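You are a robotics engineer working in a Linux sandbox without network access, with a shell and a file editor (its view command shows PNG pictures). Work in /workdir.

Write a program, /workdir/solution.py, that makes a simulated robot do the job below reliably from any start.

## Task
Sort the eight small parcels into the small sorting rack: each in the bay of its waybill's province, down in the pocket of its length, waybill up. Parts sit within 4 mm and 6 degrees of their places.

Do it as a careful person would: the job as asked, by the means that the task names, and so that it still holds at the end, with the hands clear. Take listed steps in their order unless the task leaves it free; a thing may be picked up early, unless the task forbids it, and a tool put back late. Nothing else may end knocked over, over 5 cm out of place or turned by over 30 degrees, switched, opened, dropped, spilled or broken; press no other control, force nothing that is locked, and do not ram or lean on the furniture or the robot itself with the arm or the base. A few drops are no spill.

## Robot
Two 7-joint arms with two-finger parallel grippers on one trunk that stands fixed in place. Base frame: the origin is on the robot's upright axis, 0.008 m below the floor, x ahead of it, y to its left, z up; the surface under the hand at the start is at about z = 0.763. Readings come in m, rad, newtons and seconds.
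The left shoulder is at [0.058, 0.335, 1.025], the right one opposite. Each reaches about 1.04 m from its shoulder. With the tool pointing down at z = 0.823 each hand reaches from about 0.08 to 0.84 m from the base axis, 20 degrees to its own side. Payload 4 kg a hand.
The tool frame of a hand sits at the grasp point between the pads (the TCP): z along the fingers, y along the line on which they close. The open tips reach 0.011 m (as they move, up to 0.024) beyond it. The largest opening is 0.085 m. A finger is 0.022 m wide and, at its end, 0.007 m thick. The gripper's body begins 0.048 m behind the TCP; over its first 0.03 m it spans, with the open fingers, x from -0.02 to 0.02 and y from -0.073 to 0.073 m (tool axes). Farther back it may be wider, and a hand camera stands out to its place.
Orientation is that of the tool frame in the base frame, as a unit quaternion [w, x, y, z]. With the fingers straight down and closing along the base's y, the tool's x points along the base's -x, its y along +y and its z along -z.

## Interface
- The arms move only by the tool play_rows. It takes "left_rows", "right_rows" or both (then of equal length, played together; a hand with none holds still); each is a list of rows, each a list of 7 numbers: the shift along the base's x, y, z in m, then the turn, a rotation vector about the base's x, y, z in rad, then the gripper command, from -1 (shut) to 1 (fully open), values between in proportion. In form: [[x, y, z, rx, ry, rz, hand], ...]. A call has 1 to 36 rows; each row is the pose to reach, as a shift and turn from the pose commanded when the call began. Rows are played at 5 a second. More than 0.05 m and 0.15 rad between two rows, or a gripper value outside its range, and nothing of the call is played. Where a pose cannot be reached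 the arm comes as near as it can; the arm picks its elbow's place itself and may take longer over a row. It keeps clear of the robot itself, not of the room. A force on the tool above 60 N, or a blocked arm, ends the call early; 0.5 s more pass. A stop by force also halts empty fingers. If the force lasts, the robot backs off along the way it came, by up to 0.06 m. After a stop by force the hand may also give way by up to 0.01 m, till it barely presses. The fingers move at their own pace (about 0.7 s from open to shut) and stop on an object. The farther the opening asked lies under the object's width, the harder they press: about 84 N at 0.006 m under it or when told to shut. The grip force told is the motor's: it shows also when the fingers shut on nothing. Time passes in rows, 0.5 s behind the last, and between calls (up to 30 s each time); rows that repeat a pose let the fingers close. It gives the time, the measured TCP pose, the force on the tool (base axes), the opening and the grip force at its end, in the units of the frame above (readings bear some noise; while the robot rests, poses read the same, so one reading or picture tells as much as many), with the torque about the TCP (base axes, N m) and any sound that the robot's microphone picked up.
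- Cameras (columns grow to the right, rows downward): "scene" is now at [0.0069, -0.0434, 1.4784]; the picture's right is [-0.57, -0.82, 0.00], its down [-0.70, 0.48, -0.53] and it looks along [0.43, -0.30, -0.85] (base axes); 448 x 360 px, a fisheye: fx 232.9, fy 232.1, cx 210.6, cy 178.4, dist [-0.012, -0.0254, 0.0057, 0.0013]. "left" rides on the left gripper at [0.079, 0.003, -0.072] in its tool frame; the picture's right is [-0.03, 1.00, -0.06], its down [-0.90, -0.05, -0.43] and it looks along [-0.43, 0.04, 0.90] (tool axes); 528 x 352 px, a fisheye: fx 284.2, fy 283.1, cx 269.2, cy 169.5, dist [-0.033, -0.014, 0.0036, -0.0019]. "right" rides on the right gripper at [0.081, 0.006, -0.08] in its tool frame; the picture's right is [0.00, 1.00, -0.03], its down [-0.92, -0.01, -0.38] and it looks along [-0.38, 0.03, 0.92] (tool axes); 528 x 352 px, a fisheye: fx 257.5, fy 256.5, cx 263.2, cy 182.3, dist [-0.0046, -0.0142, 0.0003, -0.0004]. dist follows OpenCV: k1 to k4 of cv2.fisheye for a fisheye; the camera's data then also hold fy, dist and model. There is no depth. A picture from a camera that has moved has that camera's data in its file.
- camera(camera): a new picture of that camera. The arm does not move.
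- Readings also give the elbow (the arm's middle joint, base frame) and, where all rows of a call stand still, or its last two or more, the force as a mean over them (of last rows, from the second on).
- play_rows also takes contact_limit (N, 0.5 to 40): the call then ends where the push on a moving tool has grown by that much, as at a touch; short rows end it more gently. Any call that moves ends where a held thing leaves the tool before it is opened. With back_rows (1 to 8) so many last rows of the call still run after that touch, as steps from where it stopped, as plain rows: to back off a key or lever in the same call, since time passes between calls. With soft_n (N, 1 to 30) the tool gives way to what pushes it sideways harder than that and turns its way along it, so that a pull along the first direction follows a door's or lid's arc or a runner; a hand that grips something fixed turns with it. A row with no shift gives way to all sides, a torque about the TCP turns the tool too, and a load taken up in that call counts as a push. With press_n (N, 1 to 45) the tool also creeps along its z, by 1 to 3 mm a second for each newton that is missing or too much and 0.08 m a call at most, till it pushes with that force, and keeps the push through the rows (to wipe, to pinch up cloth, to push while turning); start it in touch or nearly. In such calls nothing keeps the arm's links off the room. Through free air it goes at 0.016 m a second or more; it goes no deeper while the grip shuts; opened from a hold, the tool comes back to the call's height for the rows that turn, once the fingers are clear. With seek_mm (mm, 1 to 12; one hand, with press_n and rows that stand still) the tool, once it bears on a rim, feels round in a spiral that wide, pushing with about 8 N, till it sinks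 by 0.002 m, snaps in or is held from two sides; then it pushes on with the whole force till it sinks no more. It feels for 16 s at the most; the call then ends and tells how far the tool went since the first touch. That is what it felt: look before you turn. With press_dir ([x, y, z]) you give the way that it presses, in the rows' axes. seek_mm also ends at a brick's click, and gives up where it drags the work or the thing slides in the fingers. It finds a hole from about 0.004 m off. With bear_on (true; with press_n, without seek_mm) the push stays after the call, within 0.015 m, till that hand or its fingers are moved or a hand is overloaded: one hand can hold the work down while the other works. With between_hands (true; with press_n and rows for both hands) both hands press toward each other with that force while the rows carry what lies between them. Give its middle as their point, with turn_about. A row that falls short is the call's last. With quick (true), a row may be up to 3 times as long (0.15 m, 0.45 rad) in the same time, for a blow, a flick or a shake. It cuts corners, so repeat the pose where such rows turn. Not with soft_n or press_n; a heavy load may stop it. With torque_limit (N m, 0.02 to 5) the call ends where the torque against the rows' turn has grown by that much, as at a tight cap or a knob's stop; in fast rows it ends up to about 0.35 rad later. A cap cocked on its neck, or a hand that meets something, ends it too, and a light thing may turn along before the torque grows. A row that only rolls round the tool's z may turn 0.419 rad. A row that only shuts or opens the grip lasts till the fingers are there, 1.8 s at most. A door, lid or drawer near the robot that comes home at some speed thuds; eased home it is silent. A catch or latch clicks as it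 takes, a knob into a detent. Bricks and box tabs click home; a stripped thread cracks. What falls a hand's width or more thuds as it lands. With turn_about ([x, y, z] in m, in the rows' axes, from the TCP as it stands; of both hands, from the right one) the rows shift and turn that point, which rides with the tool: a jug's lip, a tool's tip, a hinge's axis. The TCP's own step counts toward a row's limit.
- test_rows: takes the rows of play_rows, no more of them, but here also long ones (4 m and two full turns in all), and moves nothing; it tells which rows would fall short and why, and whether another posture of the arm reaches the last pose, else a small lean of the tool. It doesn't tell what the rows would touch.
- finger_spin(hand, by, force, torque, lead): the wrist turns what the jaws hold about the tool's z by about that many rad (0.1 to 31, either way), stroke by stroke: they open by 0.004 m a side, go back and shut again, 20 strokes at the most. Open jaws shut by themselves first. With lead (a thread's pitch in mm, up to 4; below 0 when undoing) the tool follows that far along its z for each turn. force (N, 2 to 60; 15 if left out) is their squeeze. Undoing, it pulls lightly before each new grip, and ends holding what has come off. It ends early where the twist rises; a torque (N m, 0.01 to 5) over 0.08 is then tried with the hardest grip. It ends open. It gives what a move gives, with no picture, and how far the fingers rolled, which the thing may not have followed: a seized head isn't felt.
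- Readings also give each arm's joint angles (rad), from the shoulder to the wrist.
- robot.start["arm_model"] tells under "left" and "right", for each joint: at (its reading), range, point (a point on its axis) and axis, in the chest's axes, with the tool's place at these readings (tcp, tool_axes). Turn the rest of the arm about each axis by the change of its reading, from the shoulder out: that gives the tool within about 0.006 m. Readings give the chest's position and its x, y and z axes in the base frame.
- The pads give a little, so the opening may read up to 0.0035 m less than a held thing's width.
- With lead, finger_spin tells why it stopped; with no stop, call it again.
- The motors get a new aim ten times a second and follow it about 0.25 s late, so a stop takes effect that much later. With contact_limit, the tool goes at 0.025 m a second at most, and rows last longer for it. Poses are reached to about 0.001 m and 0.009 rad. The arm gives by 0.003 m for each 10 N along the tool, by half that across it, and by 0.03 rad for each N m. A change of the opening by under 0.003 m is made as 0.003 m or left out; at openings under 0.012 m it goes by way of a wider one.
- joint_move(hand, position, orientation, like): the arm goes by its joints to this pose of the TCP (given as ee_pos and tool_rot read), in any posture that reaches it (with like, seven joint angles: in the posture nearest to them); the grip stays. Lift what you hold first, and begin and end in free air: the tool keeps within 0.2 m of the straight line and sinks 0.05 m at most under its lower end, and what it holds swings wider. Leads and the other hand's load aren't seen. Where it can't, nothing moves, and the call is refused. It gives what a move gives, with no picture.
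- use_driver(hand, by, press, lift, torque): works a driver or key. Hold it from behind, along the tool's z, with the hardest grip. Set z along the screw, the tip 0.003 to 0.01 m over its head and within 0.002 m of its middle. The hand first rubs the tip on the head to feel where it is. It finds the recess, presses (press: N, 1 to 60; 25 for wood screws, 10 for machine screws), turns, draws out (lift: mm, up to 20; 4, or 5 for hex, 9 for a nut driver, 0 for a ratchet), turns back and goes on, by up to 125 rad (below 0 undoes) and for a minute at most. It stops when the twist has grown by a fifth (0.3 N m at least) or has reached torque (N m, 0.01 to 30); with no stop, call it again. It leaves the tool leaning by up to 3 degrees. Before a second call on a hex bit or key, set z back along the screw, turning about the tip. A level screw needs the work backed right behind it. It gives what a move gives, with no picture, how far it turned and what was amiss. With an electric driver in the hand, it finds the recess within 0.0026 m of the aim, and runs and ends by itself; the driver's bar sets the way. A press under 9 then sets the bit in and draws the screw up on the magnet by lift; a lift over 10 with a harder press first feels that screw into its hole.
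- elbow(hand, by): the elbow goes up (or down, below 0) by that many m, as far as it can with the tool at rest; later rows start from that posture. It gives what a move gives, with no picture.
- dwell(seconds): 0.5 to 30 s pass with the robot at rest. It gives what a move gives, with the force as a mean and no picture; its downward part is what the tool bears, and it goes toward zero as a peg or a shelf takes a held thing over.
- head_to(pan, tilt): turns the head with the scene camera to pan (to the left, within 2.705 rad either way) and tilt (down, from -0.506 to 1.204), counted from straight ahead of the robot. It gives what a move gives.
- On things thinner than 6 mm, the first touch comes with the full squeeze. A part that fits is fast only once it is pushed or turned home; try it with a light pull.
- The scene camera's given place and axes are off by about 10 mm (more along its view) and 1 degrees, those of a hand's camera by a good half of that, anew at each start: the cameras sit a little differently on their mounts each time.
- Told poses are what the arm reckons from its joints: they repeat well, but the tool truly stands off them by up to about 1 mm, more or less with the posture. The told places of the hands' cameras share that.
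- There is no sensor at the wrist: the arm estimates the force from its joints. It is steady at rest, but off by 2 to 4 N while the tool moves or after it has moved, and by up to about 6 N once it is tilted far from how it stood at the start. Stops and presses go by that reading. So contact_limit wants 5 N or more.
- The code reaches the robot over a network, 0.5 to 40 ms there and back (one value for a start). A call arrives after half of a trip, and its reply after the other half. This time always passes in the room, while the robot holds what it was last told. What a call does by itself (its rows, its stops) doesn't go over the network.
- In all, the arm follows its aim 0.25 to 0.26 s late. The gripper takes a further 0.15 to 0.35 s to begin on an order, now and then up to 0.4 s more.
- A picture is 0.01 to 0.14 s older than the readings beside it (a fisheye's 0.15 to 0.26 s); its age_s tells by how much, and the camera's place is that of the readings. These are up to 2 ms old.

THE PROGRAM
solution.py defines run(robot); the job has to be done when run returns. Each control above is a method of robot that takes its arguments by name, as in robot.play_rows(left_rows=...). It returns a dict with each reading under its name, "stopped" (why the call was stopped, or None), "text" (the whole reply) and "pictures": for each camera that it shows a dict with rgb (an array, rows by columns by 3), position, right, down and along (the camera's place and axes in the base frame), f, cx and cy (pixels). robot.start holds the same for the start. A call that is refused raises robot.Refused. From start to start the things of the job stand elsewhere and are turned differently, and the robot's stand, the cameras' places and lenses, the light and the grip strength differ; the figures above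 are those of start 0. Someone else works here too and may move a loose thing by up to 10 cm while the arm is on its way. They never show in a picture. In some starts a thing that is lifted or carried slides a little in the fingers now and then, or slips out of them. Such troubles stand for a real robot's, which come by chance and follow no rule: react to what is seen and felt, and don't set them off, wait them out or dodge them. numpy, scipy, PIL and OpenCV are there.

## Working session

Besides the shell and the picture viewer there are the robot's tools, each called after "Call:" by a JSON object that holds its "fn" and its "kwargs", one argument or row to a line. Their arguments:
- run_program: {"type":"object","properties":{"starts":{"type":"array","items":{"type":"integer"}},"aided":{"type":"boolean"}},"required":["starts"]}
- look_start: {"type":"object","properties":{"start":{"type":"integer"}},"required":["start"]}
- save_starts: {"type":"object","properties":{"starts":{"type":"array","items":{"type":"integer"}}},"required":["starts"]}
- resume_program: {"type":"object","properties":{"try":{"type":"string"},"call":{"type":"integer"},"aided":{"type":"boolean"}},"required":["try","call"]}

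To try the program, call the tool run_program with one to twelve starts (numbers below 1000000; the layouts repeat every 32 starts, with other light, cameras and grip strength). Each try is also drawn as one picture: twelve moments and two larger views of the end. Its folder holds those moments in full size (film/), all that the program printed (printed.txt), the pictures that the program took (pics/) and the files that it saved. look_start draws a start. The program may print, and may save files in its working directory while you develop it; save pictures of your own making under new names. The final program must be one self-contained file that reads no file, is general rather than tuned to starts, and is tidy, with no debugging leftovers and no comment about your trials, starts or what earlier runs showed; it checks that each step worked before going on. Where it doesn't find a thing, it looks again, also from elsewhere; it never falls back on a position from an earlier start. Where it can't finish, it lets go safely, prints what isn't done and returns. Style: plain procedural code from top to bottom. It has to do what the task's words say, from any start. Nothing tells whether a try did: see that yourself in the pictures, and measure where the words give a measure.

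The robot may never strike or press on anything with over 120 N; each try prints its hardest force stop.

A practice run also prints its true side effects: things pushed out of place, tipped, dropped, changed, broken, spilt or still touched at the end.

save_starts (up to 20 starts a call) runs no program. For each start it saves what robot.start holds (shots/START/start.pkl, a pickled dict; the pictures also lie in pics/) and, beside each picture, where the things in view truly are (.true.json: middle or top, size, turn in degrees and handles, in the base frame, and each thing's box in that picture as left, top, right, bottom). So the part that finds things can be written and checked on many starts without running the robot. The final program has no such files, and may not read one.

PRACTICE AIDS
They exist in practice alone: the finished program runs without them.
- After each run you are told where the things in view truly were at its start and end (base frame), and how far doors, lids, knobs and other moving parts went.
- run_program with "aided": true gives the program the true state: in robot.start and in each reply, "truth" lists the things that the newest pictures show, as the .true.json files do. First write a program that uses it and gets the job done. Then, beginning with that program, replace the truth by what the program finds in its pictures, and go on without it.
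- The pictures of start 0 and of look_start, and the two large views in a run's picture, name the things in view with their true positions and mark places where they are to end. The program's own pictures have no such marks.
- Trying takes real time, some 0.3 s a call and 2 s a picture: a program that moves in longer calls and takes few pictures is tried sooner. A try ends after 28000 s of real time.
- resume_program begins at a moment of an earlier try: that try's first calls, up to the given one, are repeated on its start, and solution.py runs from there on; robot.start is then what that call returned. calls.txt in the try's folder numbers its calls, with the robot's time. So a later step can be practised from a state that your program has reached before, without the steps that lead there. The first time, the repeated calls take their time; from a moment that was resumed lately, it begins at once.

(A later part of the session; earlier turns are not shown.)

```bash
cd /workdir && ls && cat src/e_plan.py
```

```text
bak
pics
runs
shots
solution.py
src
start0
tmp

# ---------------------------------------------------------------- planning

def is_seated(job, kind, pose):
    error = np.linalg.inv(seat_pose(job, kind)) @ pose
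    return (abs(error[:3, 3]) < [0.0045, 0.0045, 0.005]).all() and abs(error[0, 0]) > 0.996 and error[2, 2] > 0.997


def unsorted(job):
    return [kind for kind in KINDS if kind not in job["parcels"] or not is_seated(job, kind, job["parcels"][kind])]


def obstacles(job, but=None):
    """Boxes for the table and the rack's two steps, all up to their rims, and for the parcels that lie anywhere."""
    boxes = [(job["rack"], np.array([-2, -2, -1]), np.array([2, 2, job["scale"] * RIM]))]
    for front, floor in ROWS:
        corners = [front, -RACK_HALF_WIDTH, -1], [front + ROW_DEPTH, RACK_HALF_WIDTH, floor + RIM]
        boxes.append((job["rack"], *job["scale"] * np.array(corners)))
    return boxes + [parcel_box(job, kind, pose) for kind, pose in job["parcels"].items() if kind != but]


@functools.cache
def hand_points(opening):
    return np.vstack([box_points(low, high, (3, 2, 3)) for low, high in hand_parts(opening) + WRIST_PARTS])


def clearance(boxes, points):
    return min([box_distance(box, points).min() for box in boxes], default=1.0)


def grips(job, kind, turns, tilts):
    """Ways to grip a parcel from the faces that the turns bring up: tool pose in its frame, span and merit."""
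    size = parcel_size(job, kind)
    for turn in turns:
        length, span, height = np.round(abs(size @ turn[:3, :3]), 5)
        if span > 0.07 or abs((job["parcels"][kind] @ turn)[2, 1]) > 0.72:
            continue
        face = frame(-UP * size / 2) @ turn @ frame(UP * height / 2)
        deepest = min(height - job["scale"] * POCKET_DEPTH - 0.004, 0.027)
        for tilt, along, depth in itertools.product(tilts, (0, -0.22, 0.22, -0.36, 0.36),
                                                    {deepest, min(deepest, 0.017), 0.01}):
            lowest = tip_reach(span) * np.cos(tilt) + 0.011 * abs(np.sin(tilt))
            grip = face @ hand_pose((along * length, 0, lowest - depth), 0, tilt)
            if clearance([parcel_box(job, kind, frame())], apply(grip, hand_points(FULL_OPENING))) > 0.004:
                yield grip, span, np.log(depth / 0.027) - 1.5 * (tilt - 0.35) ** 2 - 10 * along ** 2


def strain(job, hand, pose, stretch):
    """How awkward a pose is for an arm; infinite if out of reach by over stretch, past its stops or off the table."""
    outward = unit((pose[:3, 3] - shoulder(hand)) * [1, 1, 0])
    camera_side, fingers, beyond = unit(pose[:3, 0] * [1, 1, 0]), pose[:3, 2], max(overreach(hand, pose))
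    wrist = local(job["rack"], pose[:3, 3] - WRIST_LENGTH * fingers)
    off_table = (max(abs(wrist[1]) - 0.45, 0) + max(wrist[0] - 0.15, 0)) * (1 + fingers[2])
    if beyond > stretch or fingers @ outward < -0.42 or fingers[2] > -0.3 or camera_side[0] < -0.8 or off_table > 0.025:
        return np.inf
    crossing = max(-HANDS[hand] * pose[1, 3] - 0.1, 0)
    return (25 * max(beyond, 0) + 40 * off_table + 4 * crossing + 2 * max(fingers[2] + 0.7, 0)
            + 0.2 * (1 - camera_side @ outward) ** 2)


def times_tried(job, kind, pose):
    return sum(near(pose, tried, 0.012, 0.15) for tried in job["tries"][kind])


def plan_transfer(job, kind, choices, goals, to_pocket):
    """The best way to bring a parcel with one of these grips to one of the goals (pose, merit), or None."""
    boxes, best = obstacles(job, kind), {"score": -np.inf}
    for (grip, span, merit), hand in itertools.product(choices, HANDS):
        pick = job["parcels"][kind] @ grip
        merit -= strain(job, hand, pick, 0.002 if to_pocket else 0.06)
        if merit <= best["score"]:
            continue
        leant = within_reach(hand, pick)
        rooms = {gap: clearance(boxes, apply(leant, hand_points(span + 2 * gap))) for gap in (0.003, 0.0045, 0.008)}
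        ease, gap = max((400 * min(room - 0.0035, 0) + 60 * (gap - 0.008), gap) for gap, room in rooms.items())
        if rooms[gap] < 0:
            continue
        merit += ease - times_tried(job, kind, pick)
        for (goal, worth), way_round in itertools.product(goals, BOTH_WAYS_ROUND):
            place = goal @ way_round @ grip
            score = merit + worth - strain(job, hand, place, -0.004)
            if score <= best["score"]:
                continue
            room = min(clearance(boxes, apply(place, hand_points(span + 2 * RELEASE_GAP))),
                       clearance(boxes[3:], parcel_points(job, kind, goal)))
            score += 400 * min(room - 0.0035, 0)
            if room > 0 and score > best["score"]:
                best = {"score": score, "kind": kind, "hand": hand, "grip": grip, "span": span, "gap": gap,
                        "goal": goal @ way_round, "way_round": way_round, "to_pocket": to_pocket}
    return best if "grip" in best else None


def plan_delivery(job, kind):
    """Plan to grip a parcel across its width, with its waybill in the camera's view, and take it to its pocket."""
    choices = grips(job, kind, BOTH_WAYS_ROUND, (0.35, 0.2, 0.5, 0.62, 0, 0.75, 0.88))
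    return plan_transfer(job, kind, choices, [(seat_pose(job, kind), 0)], True)


def resting_poses(job, kind, attitudes):
    """Poses with these attitudes (yaw, pitch, roll) that are free on the trays, amid where the parcels lay at first."""
    floor, boxes = job["rack"][2, 3] + job["scale"] * TRAY_FLOOR, obstacles(job, kind)[1:]
    for side in HANDS.values():
        places = [place for place in job["tray_places"] if side * local(job["rack"], place)[1] > 0]
        for place, attitude in itertools.product(places, attitudes):
            pose = frame(turn=Rotation.from_euler("ZYX", attitude).as_rotvec())
            body = parcel_points(job, kind, pose)
            middle = 0.4 * place + 0.6 * np.mean(places, axis=0)
            shift = np.r_[(middle - body.mean(0))[:2], floor - body[:, 2].min()]
            if clearance(boxes, body + shift) > 0.012:
                yield moved(pose, shift)


def plan_detour(job, kind):
    """Plan to lay a parcel on a tray, or to stand it on its end there, so that it can be delivered next."""
    goals = []
    for pose in resting_poses(job, kind, [(0.5, 0, 0)] + [(0.5 + i * np.pi / 3, np.pi / 2, 0) for i in range(6)]):
        delivery = plan_delivery(dict(job, parcels=job["parcels"] | {kind: pose}), kind)
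        goals += [(pose, delivery["score"])] if delivery else []
    return plan_transfer(job, kind, grips(job, kind, BOX_TURNS, (0.78, 0.38, 0, -0.38, -0.58, -0.78)), goals, False)


def plan_removal(job, kind):
    """Plan to lift a parcel out of a tight place and lay it on a tray, whichever side is up."""
    goals = [(pose, 0) for pose in resting_poses(job, kind, [(1.5, 0, i * np.pi / 2) for i in range(4)])]
    return plan_transfer(job, kind, grips(job, kind, BOX_TURNS, (0.2, 0, -0.2)), goals, False)


def plan_push(job, kind):
    """Plan to push a hemmed-in parcel along or across the table with the shut fingers, till its top stands freer."""
    boxes, body = obstacles(job, kind)[1:], parcel_points(job, kind, job["parcels"][kind])
    middle = np.r_[body.mean(0)[:2], max(body[:, 2].max(), job["rack"][2, 3] + 0.045)]
    top, best = np.c_[body[:, :2], np.maximum(body[:, 2], middle[2] - 0.012)], {"score": -3}
    for axis, sense, length in itertools.product(job["rack"].T[:2, :3], (1, -1), (0.03, 0.06, 0.09, 0.12, 0.15)):
        way = sense * axis
        shifts = np.linspace(0, length, 6)[:, None, None] * way
        gain = min(clearance(boxes, top + length * way), 0.02) - clearance(boxes, top)
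        blocked = clearance(boxes, body + shifts) < min(clearance(boxes, body), 0) - 0.005
        if gain < 0.003 or blocked or (abs(local(job["rack"], middle + length * way))[:2] > [0.11, 0.42]).any():
            continue
        behind = middle - (((middle - body) @ way).max() + 0.02) * way
        for hand, quarters, tilt in itertools.product(HANDS, (-1, 0, 1), (0, 0.3, -0.3)):
            start = within_reach(hand, hand_pose(behind, heading(job["rack"]) + quarters * np.pi / 2, tilt))
            fingers = apply(start, hand_points(0))
            room = min(clearance(obstacles(job), fingers), clearance(boxes, fingers + shifts))
            score = (100 * gain - 5 * length + 400 * min(room - 0.006, 0) - strain(job, hand, start, 0)
                     - times_tried(job, kind, start))
            if room > 0 and score > best["score"]:
                best = {"score": score, "kind": kind, "hand": hand, "start": start, "shift": (length + 0.008) * way}
    return best if "shift" in best else None


def plan_next(job):
    """Plan for a parcel that has tumbled, else for the one that is easiest to deliver, else for any that can move."""
    kinds = [kind for kind in unsorted(job) if kind in job["parcels"] and len(job["tries"][kind]) < MAX_TRIES]
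    tumbled = [kind for kind in kinds if job["parcels"][kind][2, 2] < 0.9 and len(job["tries"][kind]) < MAX_TRIES / 2]
    for group, planner in ((tumbled, plan_delivery), (tumbled, plan_detour), (kinds, plan_delivery),
                           (kinds, plan_detour), (kinds, plan_removal), (kinds, plan_push)):
        plans = [plan for kind in group if (plan := planner(job, kind))]
        if plans:
            return max(plans, key=lambda plan: plan["score"] + 0.5 * (plan["hand"] == job["busy_hand"]))
    return None


def carrying_path(job, hand, load, goal):
    """Poses that take the hand with its load (points in the tool frame) to above the goal, just clear of everything."""
    start, boxes = tool_pose(job, hand), obstacles(job)
    behind = max(local(job["rack"], start[:3, 3])[0] - 0.09, 0)
    poses = subdivided([start, moved(start, -behind * job["rack"][:3, 0]), goal], 0.02)
    body = np.vstack([load, hand_points(job["opening"][hand])])
    heights = []
    for pose in poses:
        points = apply(within_reach(hand, pose), body)
        rise = job["rack"][2, 3] + 0.055 * job["scale"] - points[:, 2].min()
        for box in boxes[1:]:
            corners = apply(box[0], box_points(*box[1:]))
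            outline = cv2.convexHull(np.float32(corners[:, :2]))
            over = [cv2.pointPolygonTest(outline, point[:2], True) > -0.025 for point in points]
            rise = max(rise, corners[:, 2].max() - points[over, 2].min(initial=9.0))
        heights.append(pose[2, 3] + rise + 0.02)
    heights = np.minimum(np.maximum.accumulate(heights), np.maximum.accumulate(heights[::-1])[::-1])
    return [at_height(pose, height) for pose, height in zip(poses, heights)]
```

```bash
cd /workdir && cat src/f_work.py
```

```text
# ---------------------------------------------------------------- handling a parcel

def is_holding(job, hand):
    readings = job["readings"]
    return readings[hand + "_grip_force"] > 0.7 and readings[hand + "_grip_width"] > 0.025


def raised(tool, rise):
    """The tool drawn up along the plane of its pads."""
    return moved(tool, rise * unit(UP - tool[2, 1] * tool[:3, 1]))


def reach_for(job, plan):
    """Bring the open fingers around the parcel, looking on the way; gives the last view, or None if it has moved."""
    hand, kind = plan["hand"], plan["kind"]
    make_room(job, hand, job["parcels"][kind])
    job["opening"][hand] = plan["span"] + 2 * plan["gap"]
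    for rise in (0.07, 0.038, 0):
        expected = job["parcels"][kind]
        pick = expected @ plan["grip"]
        if rise > 0.05:
            arrived = travel(job, hand, raised(pick, rise))
        else:
            arrived = move(job, hand, [raised(pick, 0.038), raised(pick, rise)], contact_limit=7)
        view = take_view(job, hand)
        seen = kind in note_parcels(job, view, [expected[2, 3]])
        should_show = plan["to_pocket"] and (rise > 0.05 or is_level(expected))
        if kind not in job["parcels"]:
            return None
        if not seen and (should_show or not arrived):
            search(job, [kind], [expected[:3, 3]])
            return None
        if not arrived or not near(job["parcels"][kind], expected, 0.012, 0.12) or kind not in unsorted(job):
            return None
    return view


def close_to(job, hand, opening):
    """Close the fingers to an opening, coming from a clearly wider one."""
    if job["opening"][hand] < opening + LEAST_STEP:
        set_opening(job, hand, opening + 0.005)
    set_opening(job, hand, opening)


def squeeze(job, hand, opening):
    """Close the fingers gently to an opening; gives their force.

    They go the last stretch by their least step, which they make for a smaller change asked. So the opening asked
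    stays near the parcel's width, and the jaws don't drive on as they do against a thing in their way.
    """
    readings = job["readings"]
    close_to(job, hand, opening + LEAST_STEP)
    before = readings[hand + "_grip_width"]
    for change in (0.0019, 0.0022, 0.0025, 0.0029):
        set_opening(job, hand, before - change)
        if readings[hand + "_grip_width"] < before - 0.0005 or readings[hand + "_grip_force"] > TOUCH_FORCE:
            break
    return readings[hand + "_grip_force"]


def feel_width(job, hand):
    """Close the fingers bit by bit till they grip the parcel lightly; gives about how wide it is between them."""
    opening = min(job["opening"][hand] - LEAST_STEP, job["scale"] * PARCEL_WIDTH)
    while squeeze(job, hand, opening) < LIGHT_GRIP and opening > 0.028:
        opening -= 0.0005
    return opening + LIGHT_SQUEEZES[0]


def note_give(job, plan, view, pose, depth):
    """Note by what share of a squeeze the carton gives, from how far its waybill has narrowed since a view."""
    _, matches, stretches = zip(*[align_waybill(job, seen, pose, plan["kind"][0], stretch=0.1)
                                  for seen in (view, take_view(job, plan["hand"]))])
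    if min(matches) > 0.8:
        job["give"].append(plan["span"] * (stretches[0] - stretches[1]) / depth)


def cartons_are_stiff(job):
    return len(job["give"]) > 0 and np.median(job["give"]) < STIFF_CARTON


def measure_held(job, view, kind, held):
    """Find the waybill between the fingers, also if it has slid; gives its pose in the tool frame, or None."""
    for pitch, down, along in itertools.product((0, 0.25, -0.25), (0, 0.01), (0, 0.006, -0.006, 0.012, -0.012)):
        guess = view["tool"] @ held @ frame((along, 0, -down), (0, pitch, 0))
        pose, match, _ = align_waybill(job, view, guess, kind[0], 0.3, 0.03)
        if match > 0.8:
            return np.linalg.inv(view["tool"]) @ pose
    return None


def slips_when_lifted(job, plan):
    """Lift the parcel a little; if it is seen to slip in the fingers, go back down and tell so."""
    hand, tool = plan["hand"], tool_pose(job, plan["hand"])
    before = measure_held(job, take_view(job, hand), plan["kind"], plan["held"])
    move(job, hand, [moved(tool, 0.007 * UP)] * 4)
    after = measure_held(job, take_view(job, hand), plan["kind"], plan["held"])
    slipped = before is not None and (after is None or not near(before, after, 0.0015, 0.035))
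    if slipped:
        move(job, hand, [tool], contact_limit=6)
    return slipped


def grip_parcel(job, plan, view, pose):
    """Grip the parcel just as hard as it needs; tells whether the fingers hold it.

    Only a stiff carton is gripped firmly, and only where the first few light squeezes aren't enough.
    """
    hand, width = plan["hand"], plan["span"]
    force = LIGHT_GRIP + GRIP_STEP * min(job["slips"][plan["kind"]], 3)
    if not plan["to_pocket"]:
        width, force = feel_width(job, hand), TURNING_GRIP if cartons_are_stiff(job) else force + GRIP_STEP
    for step, depth in enumerate(LIGHT_SQUEEZES):
        if step > 3 and cartons_are_stiff(job):
            close_to(job, hand, width - FIRM_SQUEEZE)
            break
        pressing = squeeze(job, hand, width - depth)
        if plan["to_pocket"] and pressing > TOUCH_FORCE:
            note_give(job, plan, view, pose, depth)
        if pressing >= force:
            if pressing > 3 * LIGHT_GRIP or not slips_when_lifted(job, plan):
                break
            force = pressing + GRIP_STEP
    return is_holding(job, hand)


def carry(job, plan, goal):
    """Take the held parcel to above a pose; tells whether it got there."""
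    load = parcel_points(job, plan["kind"], plan["held"])
    path = carrying_path(job, plan["hand"], load, goal @ np.linalg.inv(plan["held"]))
    return move(job, plan["hand"], path) and is_holding(job, plan["hand"])


def lower_into_pocket(job, plan, bias):
    """Line the held parcel up over its pocket and lower it in; tells whether it is seen to sit on the floor."""
    hand, kind = plan["hand"], plan["kind"]
    correction, lowered = np.zeros(3), False
    for _ in range(16):
        view = take_view(job, hand)
        tool = view["tool"]
        held = measure_held(job, view, kind, plan["held"]) if is_holding(job, hand) else None
        if held is None or abs(held[1, 1]) < 0.99:
            return False
        held = plan["held"] = held @ bias
        track_rack(job, dict(view, clear=masked(job, view, view["clear"], [parcel_points(job, kind, tool @ held)])))
        if is_seated(job, kind, tool @ held):
            return True
        if lowered:
            # Caught on a rim, the parcel tips toward the side on which there is room.
            correction = 0.5 * correction + 0.0017 * unit((tool @ held)[:3, 2] * [1, 1, 0])
        goal = moved(seat_pose(job, kind) @ plan["way_round"] @ np.linalg.inv(held), correction)
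        over_rim = moved(goal, UP * (job["scale"] * POCKET_DEPTH + 0.006))
        lowered = not lowered and near(tool, over_rim, 0.003, 0.04)
        if lowered:
            move(job, hand, [over_rim, moved(goal, -0.001 * UP)], contact_limit=6)
            continue
        height = max(tool[2, 3], over_rim[2, 3] + 0.008)
        move(job, hand, [at_height(tool, height), at_height(over_rim, height)], step=0.015)
        if not move(job, hand, [over_rim], contact_limit=9):
            return False
    return False


def set_down(job, plan, goal):
    """Carry the held parcel to a pose outside the pockets and lower it till it touches."""
    if carry(job, plan, goal):
        move(job, plan["hand"], [moved(goal, -0.002 * UP) @ np.linalg.inv(plan["held"])], contact_limit=6)


def let_go(job, hand):
    """Open the fingers a little and draw them out upward."""
    set_opening(job, hand, job["readings"][hand + "_grip_width"] + 2 * RELEASE_GAP)
    move(job, hand, [raised(tool_pose(job, hand), 0.05)], step=0.015)


def transfer(job, plan):
    """Carry out a plan, put the parcel back if it won't go into its pocket, and see where it is afterward."""
    hand, kind = plan["hand"], plan["kind"]
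    job["tries"][kind].append(job["parcels"][kind] @ plan["grip"])
    view = reach_for(job, plan)
    if not view:
        return
    pose = job["parcels"].pop(kind)
    height = (pose[2, 3] - job["rack"][2, 3]) / job["scale"] - TRAY_FLOOR
    if is_level(pose) and abs(height - np.mean(PARCEL_HEIGHTS[kind[1]])) < 0.008:
        job["heights"].setdefault(kind, height)
    # The lean that the camera sees in the waybill while it lies at rest is taken out of what it sees in the fingers.
    bias = np.linalg.inv(align_waybill(job, view, pose, kind[0], 0.3, 0.03)[0]) @ pose
    plan["held"] = np.linalg.inv(view["tool"]) @ pose
    if grip_parcel(job, plan, view, pose):
        if not plan["to_pocket"]:
            set_down(job, plan, plan["goal"])
        elif not (carry(job, plan, plan["goal"]) and lower_into_pocket(job, plan, bias)) and is_holding(job, hand):
            set_down(job, plan, pose)
        job["slips"][kind] += not is_holding(job, hand)
    expected = job["parcels"][kind] = tool_pose(job, hand) @ plan["held"]
    let_go(job, hand)
    if kind not in note_parcels(job, take_view(job, hand)):
        search(job, [kind], [expected[:3, 3]] + [pose[:3, 3]] * (not near(pose, expected, 0.1, np.pi)))


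def push(job, plan):
    """Lower the shut fingers beside the parcel, push it gently along, and see where it is afterward."""
    hand, kind, start = plan["hand"], plan["kind"], plan["start"]
    job["tries"][kind].append(start)
    make_room(job, hand, start)
    job["opening"][hand] = 0.0
    if travel(job, hand, moved(start, 0.09 * UP)):
        move(job, hand, [start, start, moved(start, plan["shift"])], contact_limit=7)
        back = moved(tool_pose(job, hand), -0.005 * unit(plan["shift"]))
        move(job, hand, [back, moved(back, 0.09 * UP)], step=0.015)
    search(job, [kind], [job["parcels"][kind][:3, 3] + plan["shift"]])


# ---------------------------------------------------------------- the job

def sort_parcels(job):
    """Sort what can be sorted and look the rack over; search for the rest and sort again, a few times over."""
    for target in work_areas(job)[:2]:
        note_parcels(job, look_at(job, nearer_hand(target), target, *SEARCH_VIEWS[0]), [target[2]])
    job["tray_places"] = [pose[:3, 3] for pose in job["parcels"].values()]
    for attempt in range(4):
        if attempt:
            search(job, unsorted(job), work_areas(job))
        while plan := plan_next(job):
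            (push if "shift" in plan else transfer)(job, plan)
        check_rack(job)
        if not unsorted(job):
            return


def clear_hands(job):
    """Lower and let go what a hand may still hold, and take both hands out of the way."""
    for hand in HANDS:
        if is_holding(job, hand):
            move(job, hand, [at_height(tool_pose(job, hand), job["rack"][2, 3] + 0.035)], contact_limit=6)
            let_go(job, hand)
        park(job, hand)


def run(robot):
    job = {"robot": robot, "readings": dict(robot.start), "opening": dict.fromkeys(HANDS, FULL_OPENING),
           "rack": frame((0.6, 0, 0.755)), "scale": 1.0, "mount_error": {hand: np.zeros(6) for hand in HANDS},
           "parcels": {}, "heights": {}, "tries": {kind: [] for kind in KINDS}, "slips": dict.fromkeys(KINDS, 0),
           "home": {}, "fell_short": dict.fromkeys(HANDS, False), "busy_hand": None, "give": []}
    job["mount"] = {hand: np.linalg.inv(tool_pose(job, hand)) @ told_camera(robot.start["pictures"][hand])
                    for hand in HANDS}
    for steps in (turn_cameras_outward, survey_rack, sort_parcels), (clear_hands,):
        try:
            for step in steps:
                step(job)
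        except (RuntimeError, robot.Refused) as trouble:
            print("Stopped:", trouble)
    left = [f"{length} parcel for {province}" for province, length in unsorted(job)]
    print("Not sorted: " + ", ".join(left) if left else "All eight parcels are in their pockets.")
```

```bash
cd /workdir && cat src/a_base.py && cat tmp/build.sh && tmp/build.sh clean && wc solution.py && awk 'length>120' solution.py | head; python3 -m pyflakes solution.py 2>&1 | head
```

```text
"""Sort eight small parcels into the sorting rack by province and length.

The hand cameras find the rack and are calibrated on it. Each waybill is then read and located by matching its
print, and each parcel is gripped across its width, measured again in the fingers and lowered into its pocket.

Poses are 4 x 4 matrices in the base frame. The rack's frame lies on the table under its middle, with x toward its
back. A parcel's frame lies in the middle of its waybill, with x along its length and z out of the waybill. Sizes
of rack and parcels are design sizes, to be multiplied by the scale that is measured on the rack.
"""
import base64
import contextlib
import functools
import itertools
import zlib

import cv2
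import numpy as np
from scipy.linalg import block_diag
from scipy.optimize import linear_sum_assignment
from scipy.spatial.transform import Rotation

PARCEL_WIDTH = 0.052
PARCEL_LENGTH = {"long": 0.115, "short": 0.085}
PARCEL_HEIGHTS = {"long": (0.036, 0.042), "short": (0.042, 0.048)}
TRAY_FLOOR = 0.004

RACK_HALF_WIDTH = 0.160
ROW_DEPTH = 0.155
ROWS = ((-ROW_DEPTH, 0.016), (0.0, 0.060))  # front edge and floor height of each step
BAYS = [(front, middle, floor) for front, floor in ROWS for middle in (0.0802, -0.0802)]
POCKET_SIDE = {"long": 0.039, "short": -0.039}
POCKET_FRONT = 0.0306
POCKET_PLAY = 0.0023
WALL = 0.0023
RIM = 0.0137
POCKET_DEPTH = 0.0157
PLATE_SPAN = (0.001, 0.0272)
PLATE_HALF_WIDTH = 0.0773
PLATE_TOP = 0.0132
TABLE, BODY, BLUE, PLATE, OTHER = range(5)

HANDS = {"left": 1, "right": -1}
SHOULDER = np.array([0.058, 0.335, 1.025])
ARM_REACH = (0.26, 0.728)  # from the shoulder to the wrist, folded and stretched
WRIST_LENGTH = 0.31  # from the wrist to the TCP
ARM_DOUBT = (0.0005, 0.001)  # how far a hand may be shifted and turned from its reading
FULL_OPENING, LEAST_STEP = 0.085, 0.003
TOUCH_FORCE, LIGHT_GRIP, TURNING_GRIP, GRIP_STEP = 1.2, 2.3, 5.0, 0.4
LIGHT_SQUEEZES, FIRM_SQUEEZE = np.arange(0.0013, 0.004, 0.00025), 0.0038  # how far the fingers go under the width
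STIFF_CARTON = 0.25  # the share of a squeeze by which a stiff carton gives at the most
RELEASE_GAP = 0.0045
TRAVEL_HEIGHT = 0.18
WRIST_PARTS = [((-0.04, -0.04, -0.16), (0.04, 0.04, -0.08)), ((-0.05, -0.05, -0.28), (0.05, 0.05, -0.18)),
               ((0.04, -0.02, -0.11), (0.1, 0.02, -0.06))]
# The hand's yaw and tilt, and the camera's distance, for a look from above and from four sides.
SEARCH_VIEWS = ((0, 0.4, 0.33), (1.5, -0.35, 0.27), (0, -0.2, 0.29), (-1.5, -0.35, 0.27), (0, 0.95, 0.29))
MAX_TRIES = 12
UP = np.array([0.0, 0.0, 1.0])

# The waybills' print: one 70 x 42 picture for each province, 1 mm a pixel, ink from 0 to 7.
PROVINCES = ("JIANGSU", "ZHEJIANG", "HENAN", "SHANDONG")
WAYBILL_PRINT = """
@@TPL@@
"""
INK = np.frombuffer(zlib.decompress(base64.b64decode(WAYBILL_PRINT)), np.uint8).reshape(4, 70, 42)
WAYBILLS = dict(zip(PROVINCES, 1 - INK.astype(np.float32) * 0.12))
KINDS = list(itertools.product(PROVINCES, PARCEL_LENGTH))


# ---------------------------------------------------------------- geometry

def frame(position=(0, 0, 0), turn=(0, 0, 0)):
    pose = np.eye(4)
    pose[:3, :3] = Rotation.from_rotvec(turn).as_matrix()
    pose[:3, 3] = position
    return pose


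def apply(pose, points):
    return np.asarray(points) @ pose[:3, :3].T + pose[:3, 3]


def local(pose, points):
    return (np.asarray(points) - pose[:3, 3]) @ pose[:3, :3]


def moved(pose, shift=(0, 0, 0), turn=(0, 0, 0)):
    """The pose shifted and turned about its own origin, both in base axes."""
    result = frame(pose[:3, 3] + shift, turn)
    result[:3, :3] = result[:3, :3] @ pose[:3, :3]
    return result


def at_height(pose, height):
    return moved(pose, UP * (height - pose[2, 3]))


def offset(start, end):
    """The shift and the turn that lead from one pose to another, in base axes."""
    return end[:3, 3] - start[:3, 3], Rotation.from_matrix(end[:3, :3] @ start[:3, :3].T).as_rotvec()


def norm(vector):
    return np.linalg.norm(vector, axis=-1)


def unit(vector):
    return vector / np.maximum(norm(vector), 1e-12)[..., None]


def near(pose, other, distance, angle):
    shift, turn = offset(pose, other)
    return norm(shift) <= distance and norm(turn) <= angle


def is_level(pose):
    return pose[2, 2] > 0.999


def heading(pose):
    return np.arctan2(-pose[0, 1], pose[1, 1])


def grid(rows, columns, pitch):
    """Points in a frame's xy plane, laid out like a picture that has x upward and y to the left."""
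    x, y = np.mgrid[:rows, :columns]
    return np.dstack([(rows - 1) / 2 - x, (columns - 1) / 2 - y, 0 * x]) * pitch


def box_points(low, high, counts=(2, 2, 2)):
    return np.array(list(itertools.product(*map(np.linspace, low, high, counts))))


def box_distance(box, points):
    """How far points lie outside a box (pose, low corner, high corner); below zero inside it."""
    pose, low, high = box
    excess = abs(local(pose, points) - (low + high) / 2) - (high - low) / 2
    return norm(np.maximum(excess, 0)) + np.minimum(excess.max(-1), 0)


def pocket_middle(bay, length):
    front, middle, floor = BAYS[bay]
    return np.array([front + POCKET_FRONT + POCKET_PLAY + PARCEL_LENGTH[length] / 2,
                     middle + POCKET_SIDE[length], floor])


def rack_parts():
    """The rack as boxes: low corners, high corners and materials."""
    parts = [(front, -RACK_HALF_WIDTH, 0, front + ROW_DEPTH, RACK_HALF_WIDTH, floor, BODY) for front, floor in ROWS]
    for bay, (front, middle, floor) in enumerate(BAYS):
        parts.append((front + PLATE_SPAN[0], middle - PLATE_HALF_WIDTH, floor,
                      front + PLATE_SPAN[1], middle + PLATE_HALF_WIDTH, floor + PLATE_TOP, PLATE))
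        for length, size in PARCEL_LENGTH.items():
            x, y, _ = pocket_middle(bay, length)
            a, b, top = size / 2 + POCKET_PLAY, PARCEL_WIDTH / 2 + POCKET_PLAY, floor + RIM
            parts += [(x - a - WALL, y - b - WALL, floor, x + a + WALL, y - b, top, BLUE),
                      (x - a - WALL, y + b, floor, x + a + WALL, y + b + WALL, top, BLUE),
                      (x - a - WALL, y - b, floor, x - a, y + b, top, BLUE),
                      (x + a, y - b, floor, x + a + WALL, y + b, top, BLUE)]
    parts = np.array(parts)
    return parts[:, :3], parts[:, 3:6], parts[:, 6].astype(int)


def rack_edge_points(lows, highs):
    """Points along the level edges of the rack's boxes, and the edges' directions."""
    points, directions = [], []
    for low, high in zip(lows, highs):
        for axis in np.eye(3)[:2]:
            count = int((high - low) @ axis / 0.007)
            if count > 1:
                edge = box_points(low + 0.005 * axis, high - 0.005 * axis, np.where(axis, count, 2))
                points.append(edge)
                directions.append(np.tile(axis, (len(edge), 1)))
    return np.vstack(points), np.vstack(directions)


RACK_LOWS, RACK_HIGHS, RACK_MATERIALS = rack_parts()
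EDGE_POINTS, EDGE_DIRECTIONS = rack_edge_points(RACK_LOWS[2:], RACK_HIGHS[2:])
BOX_TURNS = [frame(turn=turn) for turn in Rotation.create_group("O").as_rotvec()]
BOTH_WAYS_ROUND = [frame(), frame(turn=np.pi * UP)]


def parcel_size(job, kind):
    height = job["heights"].get(kind, np.mean(PARCEL_HEIGHTS[kind[1]]))
    return job["scale"] * np.array([PARCEL_LENGTH[kind[1]], PARCEL_WIDTH, height])


def parcel_box(job, kind, pose):
    size = parcel_size(job, kind)
    return pose, size * [-0.5, -0.5, -1], size * [0.5, 0.5, 0]


def parcel_points(job, kind, pose):
    _, low, high = parcel_box(job, kind, pose)
    return apply(pose, box_points(low, high, (7, 3, 3)))


def seat_pose(job, kind):
    """A parcel's pose when it is down in its pocket."""
    floor = pocket_middle(job["bays"][kind[0]], kind[1]) + UP * (RIM - POCKET_DEPTH)
    return job["rack"] @ frame(job["scale"] * floor + UP * parcel_size(job, kind))


def tip_reach(opening):
    """How far the fingertips reach beyond the TCP; they swing on links as they open."""
    return np.sqrt(0.057 ** 2 - (opening / 2 - 0.0063) ** 2) - 0.033


def hand_parts(opening):
    """The hand as boxes in the tool frame: pads, their backs, knuckles and links, then the palm."""
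    y, tip = opening / 2, tip_reach(opening)
    parts = []
    for side in (1, -1):
        parts += [((-0.011, side * y, tip - 0.038), (0.011, side * (y + 0.0075), tip)),
                  ((-0.008, side * y, tip - 0.038), (0.008, side * (y + 0.012), tip - 0.011)),
                  ((-0.019, side * y, tip - 0.060), (0.019, side * (y + 0.014), tip - 0.039)),
                  ((-0.014, side * y, -0.080), (0.014, side * (y + 0.031), tip - 0.045))]
    return parts + [((-0.02, -0.045, -0.08), (0.02, 0.045, -0.048))]


#!/bin/bash
# build.sh [dev]: joins src/*.py into solution.py
cd /workdir
python3 - "$@" <<'P'
import glob,sys
s=''.join(open(f).read() for f in sorted(glob.glob('src/[a-y]_*.py'))).replace('@@TPL@@',open('src/tpl.txt').read()).rstrip()+'\n'
open('tmp/sol.py','w').write(s)
if len(sys.argv)>1:
    for a in sys.argv[1:]:
        if a!='clean': s+='\n\n'+open(f'src/z_{a}.py').read()
    open('solution.py','w').write(s)
P
 1321  8329 68389 solution.py
python3.13: No module named pyflakes
```

```bash
cd /workdir && cat src/c_move.py src/d_survey.py
```

```text
# ---------------------------------------------------------------- moving

def tool_pose(job, hand):
    w, x, y, z = job["readings"][hand + "_tool_rot"]
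    return frame(job["readings"][hand + "_ee_pos"], Rotation.from_quat([x, y, z, w]).as_rotvec())


def hand_pose(position, yaw, tilt, roll=0.0):
    """Fingers down, the camera on the side given by yaw, and the fingers leaning toward that side by tilt."""
    return frame(position, Rotation.from_euler("ZYX", [yaw, -tilt, np.pi + roll]).as_rotvec())


def hand_numbers(pose):
    """The position, yaw, tilt and roll of a hand's pose."""
    return np.r_[pose[:3, 3], Rotation.from_matrix(pose[:3, :3] * [1, -1, -1]).as_euler("ZYX") * [1, -1, 1]]


def shoulder(hand):
    return SHOULDER * [1, HANDS[hand], 1]


def nearer_hand(point):
    return "left" if point[1] > 0 else "right"


def overreach(hand, pose):
    """How much the wrist would be too near to the shoulder, and how much too far from it."""
    distance = norm(apply(pose, [0, 0, -WRIST_LENGTH]) - shoulder(hand))
    return ARM_REACH[0] - distance, distance - ARM_REACH[1]


def within_reach(hand, pose, pivot=None):
    """The pose, leant about the pivot (or else the TCP) as far as the arm needs it to reach there."""
    pivot = pose[:3, 3] if pivot is None else pivot
    lean = 0.01 * unit(np.cross(shoulder(hand) - pivot, pose[:3, 2]))
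    for _ in range(70):
        too_near, too_far = overreach(hand, pose)
        if max(too_near, too_far) <= 0:
            break
        pose = frame(pivot, lean * np.sign(too_far)) @ frame(-pivot) @ pose
    return pose


def subdivided(poses, step):
    """Poses along the given ones, at most a step apart; the wrist never turns by way of its stop."""
    result = poses[:1]
    for start, end in zip(map(hand_numbers, poses), map(hand_numbers, poses[1:])):
        count = int(max(norm((end - start)[:3]), norm((end - start)[3:]) / 2.7) / step) + 1
        result += [hand_pose(numbers[:3], *numbers[3:]) for numbers in np.linspace(start, end, count + 1)[1:]]
    return result


def play(job, hand, steps, **options):
    """Play steps (shift and turn) with the hand's present opening; gives why the call stopped, or None."""
    command = float(np.clip(2 * job["opening"][hand] / FULL_OPENING - 1, -1, 1))
    reply = job["robot"].play_rows(**{hand + "_rows": [[*np.ravel(step).tolist(), command] for step in steps]},
                                   **options)
    job["readings"].update(reply)
    return reply["stopped"]


def move(job, hand, poses, step=0.03, **options):
    """Move through the poses and come to rest; tells whether the hand got there without a stop."""
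    poses = [within_reach(hand, pose) for pose in subdivided([tool_pose(job, hand), *poses], step)[1:]]
    poses = subdivided([tool_pose(job, hand), *poses], 0.04)[1:] + poses[-1:] * 2
    for first in range(0, len(poses), 26):
        start, part = tool_pose(job, hand), poses[first:first + 26]
        stopped = play(job, hand, [offset(start, pose) for pose in part], **options)
        if stopped or not near(tool_pose(job, hand), part[-1], 0.004, 0.035):
            job["fell_short"][hand] |= not stopped and not near(tool_pose(job, hand), part[-1], 0.006, 0.045)
            return False
    return True


def set_opening(job, hand, opening):
    job["opening"][hand] = min(opening, FULL_OPENING)
    play(job, hand, np.zeros((3, 6)))


def travel(job, hand, pose):
    """Take the empty hand to a pose, over all that stands on the table."""
    start, height = tool_pose(job, hand), job["rack"][2, 3] + TRAVEL_HEIGHT
    return move(job, hand, [at_height(end, height) for end in (start, pose) if end[2, 3] < height] + [pose])


def park(job, hand, beyond=0.0):
    """Take the hand to its own side, well beyond the rack and the given y."""
    side, tool = HANDS[hand], tool_pose(job, hand)
    outward = max(side * job["rack"][1, 3] + 0.42, min(side * beyond + 0.25, 0.62), 0.38)
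    if side * tool[1, 3] < outward - 0.02 or not near(tool, hand_pose((0.42, tool[1, 3], 1.08), 0, 0.3), 0.03, 0.2):
        travel(job, hand, hand_pose((0.42, side * outward, 1.08), 0, 0.3))


def unwind(job, hand):
    """Bring an arm that has got twisted back to its first posture, high over the table."""
    park(job, hand)
    if tool_pose(job, hand)[2, 3] > job["rack"][2, 3] + TRAVEL_HEIGHT - 0.03:
        with contextlib.suppress(job["robot"].Refused):
            job["readings"].update(job["robot"].joint_move(hand=hand, **job["home"][hand]))
    job["fell_short"][hand] = False


def make_room(job, hand, pose):
    """Get a hand ready to go to a pose, with the other one out of its way."""
    job["busy_hand"] = hand
    for other in set(HANDS) - {hand}:
        park(job, other, pose[1, 3])
    for either in HANDS:
        angles = np.abs(job["readings"][either + "_joint angles"])
        if job["fell_short"][either] or angles[0] > 2.6 or angles[4] > 2.0:
            unwind(job, either)


def turn_cameras_outward(job):
    """Park both hands, each wrist turning toward the middle of its range, and note their postures."""
    readings = job["readings"]
    for hand, side in HANDS.items():
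        play(job, hand, [np.r_[0, 0, 0, 0.1 * side * np.sign(readings[hand + "_joint angles"][6]) * UP]])
        park(job, hand)
        job["home"][hand] = {"position": readings[hand + "_ee_pos"], "orientation": readings[hand + "_tool_rot"],
                             "like": readings[hand + "_joint angles"]}

# ---------------------------------------------------------------- looking

def take_view(job, hand):
    picture = job["robot"].camera(camera=hand)["pictures"][hand]
    return make_view(job, hand, picture, tool_pose(job, hand), job["readings"][hand + "_grip_width"])


def look_at(job, hand, target, yaw, tilt, distance):
    """Take a picture of a point from this distance, with the point a little above the picture's middle."""
    pose = hand_pose(target, yaw, tilt) @ frame(-apply(job["mount"][hand], distance * np.array([0, -0.12, 1])))
    pose = within_reach(hand, pose, target)
    make_room(job, hand, pose)
    travel(job, hand, at_height(pose, max(pose[2, 3], job["rack"][2, 3] + TRAVEL_HEIGHT - 0.02)))
    return take_view(job, hand)


def find_rack(job):
    """Look over the table, from one place after another, till the rack shows; gives the view that shows it."""
    for x, y in itertools.product((0.62, 0.5, 0.74), (-0.04, 0.04, -0.25, 0.25)):
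        view = look_at(job, nearer_hand((x, y)), np.array([x, y, job["rack"][2, 3]]), 0, 0.4, 0.46)
        fits = [fit_rack(dict(job, rack=rack, scale=scale), [view], (0.02, 0.02, 0.01, 0.1, 0.05), radii=(5, 3, 2, 2))
                for rack, scale in guess_rack(job, view)]
        fitted, share, count = max(fits, key=lambda fit: fit[2])
        if share > 0.65 and count > 150:
            job.update(fitted)
            return view
    raise RuntimeError("the sorting rack wasn't found")


def survey_rack(job):
    """Measure the rack and both cameras' mounts from several sides, and read the bays' name plates."""
    views = [find_rack(job)]
    for hand in sorted(HANDS, key=lambda hand: hand != views[0]["hand"]):
        side = HANDS[hand]
        for yaw, tilt, distance in ((0, 0.4, 0.42), (0, 0.7, 0.3), (0, 0.35, 0.22), (0.9, -0.05, 0.25),
                                    (-1.5, 0.6, 0.27), (-2.6, 0, 0.27), (-0.7, 0.3, 0.3), (0, 0.1, 0.3)):
            view = look_at(job, hand, apply(job["rack"], 0.04 * UP), side * yaw, tilt, distance)
            fitted, share, _ = fit_rack(job, views + [view], (0.01, 0.01, 0.01, 0.03, 0.03), (0.006, 0.01),
                                        radii=(7, 5, 3, 2), slide=30)
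            if share > 0.6:
                job.update(fitted)
                views.append(view)
            if sum(view["hand"] == hand for view in views[1:]) == 6:
                break
        if sum(view["hand"] == hand for view in views) < 3:
            raise RuntimeError(f"the {hand} camera doesn't show the rack clearly")
    job["bays"] = read_plates(job, views)
    if not job["bays"]:
        raise RuntimeError("the bays' name plates can't be read")


def track_rack(job, view):
    """Follow the rack, and what is in it, in a picture from close by; tells whether it shows."""
    fitted, share, count = fit_rack(job, [view], (0.001, 0.001, 0.0002, 0.002, 0))
    if share < 0.55:
        guesses = [job["rack"]] + [rack for rack, _ in guess_rack(job, view) if near(rack, job["rack"], 0.11, 0.6)]
        fitted, share, count = max([fit_rack(dict(job, rack=rack), [view], (0.02, 0.02, 0, 0.1, 0), radii=(7, 5, 3, 2),
                                             slide=30) for rack in guesses], key=lambda fit: fit[1] * fit[2])
        if share < 0.65 or count < 80:
            return False
    change = fitted["rack"] @ np.linalg.inv(job["rack"])
    job["parcels"].update({kind: change @ job["parcels"][kind] for kind in set(KINDS) - set(unsorted(job))})
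    job["rack"] = fitted["rack"]
    return True


def is_at_hand(view, pose):
    return norm(offset(view["tool"], pose)[0] * [1, 1, 0.3]) < 0.05


def identify(job, view, province, pose):
    """The kind of the parcel under a waybill, by where the province's two were last seen or else by its ends."""
    pair, known = [(province, length) for length in PARCEL_LENGTH], job["parcels"]
    before = next((kind for kind in pair if kind in known and near(pose, known[kind], 0.02, 0.5)), None)
    possible = [kind for kind in pair if kind not in known or near(pose, known[kind], 0.15, np.pi)]
    if before:
        possible = pair if is_at_hand(view, pose) and set(pair) <= set(unsorted(job)) else [before]
    shares = length_evidence(job, view, pose)
    if len(shares) < 2 and not before:
        return None
    if len(possible) == 2 and min(shares, default=1) < 0.18:
        return province, "short"
    if len(possible) == len(shares) == 2 and min(shares) > 0.58:
        return province, "long"
    return possible[0] if len(possible) == 1 else before


def note_parcels(job, view, heights=()):
    """Note the parcels whose waybills show where they were last seen or at about these heights; gives their kinds."""
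    seen = {}
    spots = [spot for height in heights for spot in spot_waybills(job, view, level_plane(job, view, height))]
    for spot in [*job["parcels"].values(), *spots]:
        province, pose = read_waybill(job, view, spot)
        if not province or any(near(pose, other, 0.025, np.pi) for other in seen.values()):
            continue
        kind, at_hand = identify(job, view, province, pose), is_at_hand(view, pose)
        if kind and (at_hand or kind not in seen):
            seen[kind] = pose
            if at_hand or kind not in job["parcels"] or not near(pose, job["parcels"][kind], 0.012, 0.3):
                job["parcels"] = {other: place for other, place in job["parcels"].items()
                                  if not near(place, pose, 0.025, np.pi)} | {kind: pose}
    return list(seen)


def work_areas(job):
    """Points at the waybills' height on both sides of the rack, where the trays stand, and over the rack."""
    return apply(job["rack"], job["scale"] * np.array([(0.02, 0.34, 0.046), (0.02, -0.34, 0.046), (0, 0, 0.08)]))


def search(job, kinds, places):
    """Look at places from side after side till these parcels show, also tumbled; those that don't count as missing."""
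    job["parcels"] = {kind: pose for kind, pose in job["parcels"].items() if kind not in kinds}
    areas = [([], np.r_[place[:2], job["rack"][2, 3] + 0.046]) for place in places]
    for viewpoint, (views, target) in itertools.product(SEARCH_VIEWS, areas):
        if set(kinds) <= set(job["parcels"]):
            return
        job["opening"][nearer_hand(target)] = FULL_OPENING
        views.append(look_at(job, nearer_hand(target), target, *viewpoint))
        note_parcels(job, views[-1], target[2] + np.array([0, 0.037, 0.074]))
    for kind in sorted(set(kinds) - set(job["parcels"])):
        contrast, middle, views = max([(*fit_carton(job, kind, views, target), views) for views, target in areas],
                                      key=lambda fit: fit[0])
        if contrast > 0.16:
            job["parcels"][kind] = find_waybill_side(job, kind, views, middle)


def check_rack(job):
    """Look the rack over, and look for the sorted parcels that don't show in their pockets."""
    view = look_at(job, job["busy_hand"], work_areas(job)[2], *SEARCH_VIEWS[0])
    track_rack(job, view)
    seen = note_parcels(job, view)
    for kind in KINDS:
        if kind not in seen + unsorted(job):
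            search(job, [kind], [job["parcels"][kind][:3, 3]])
```

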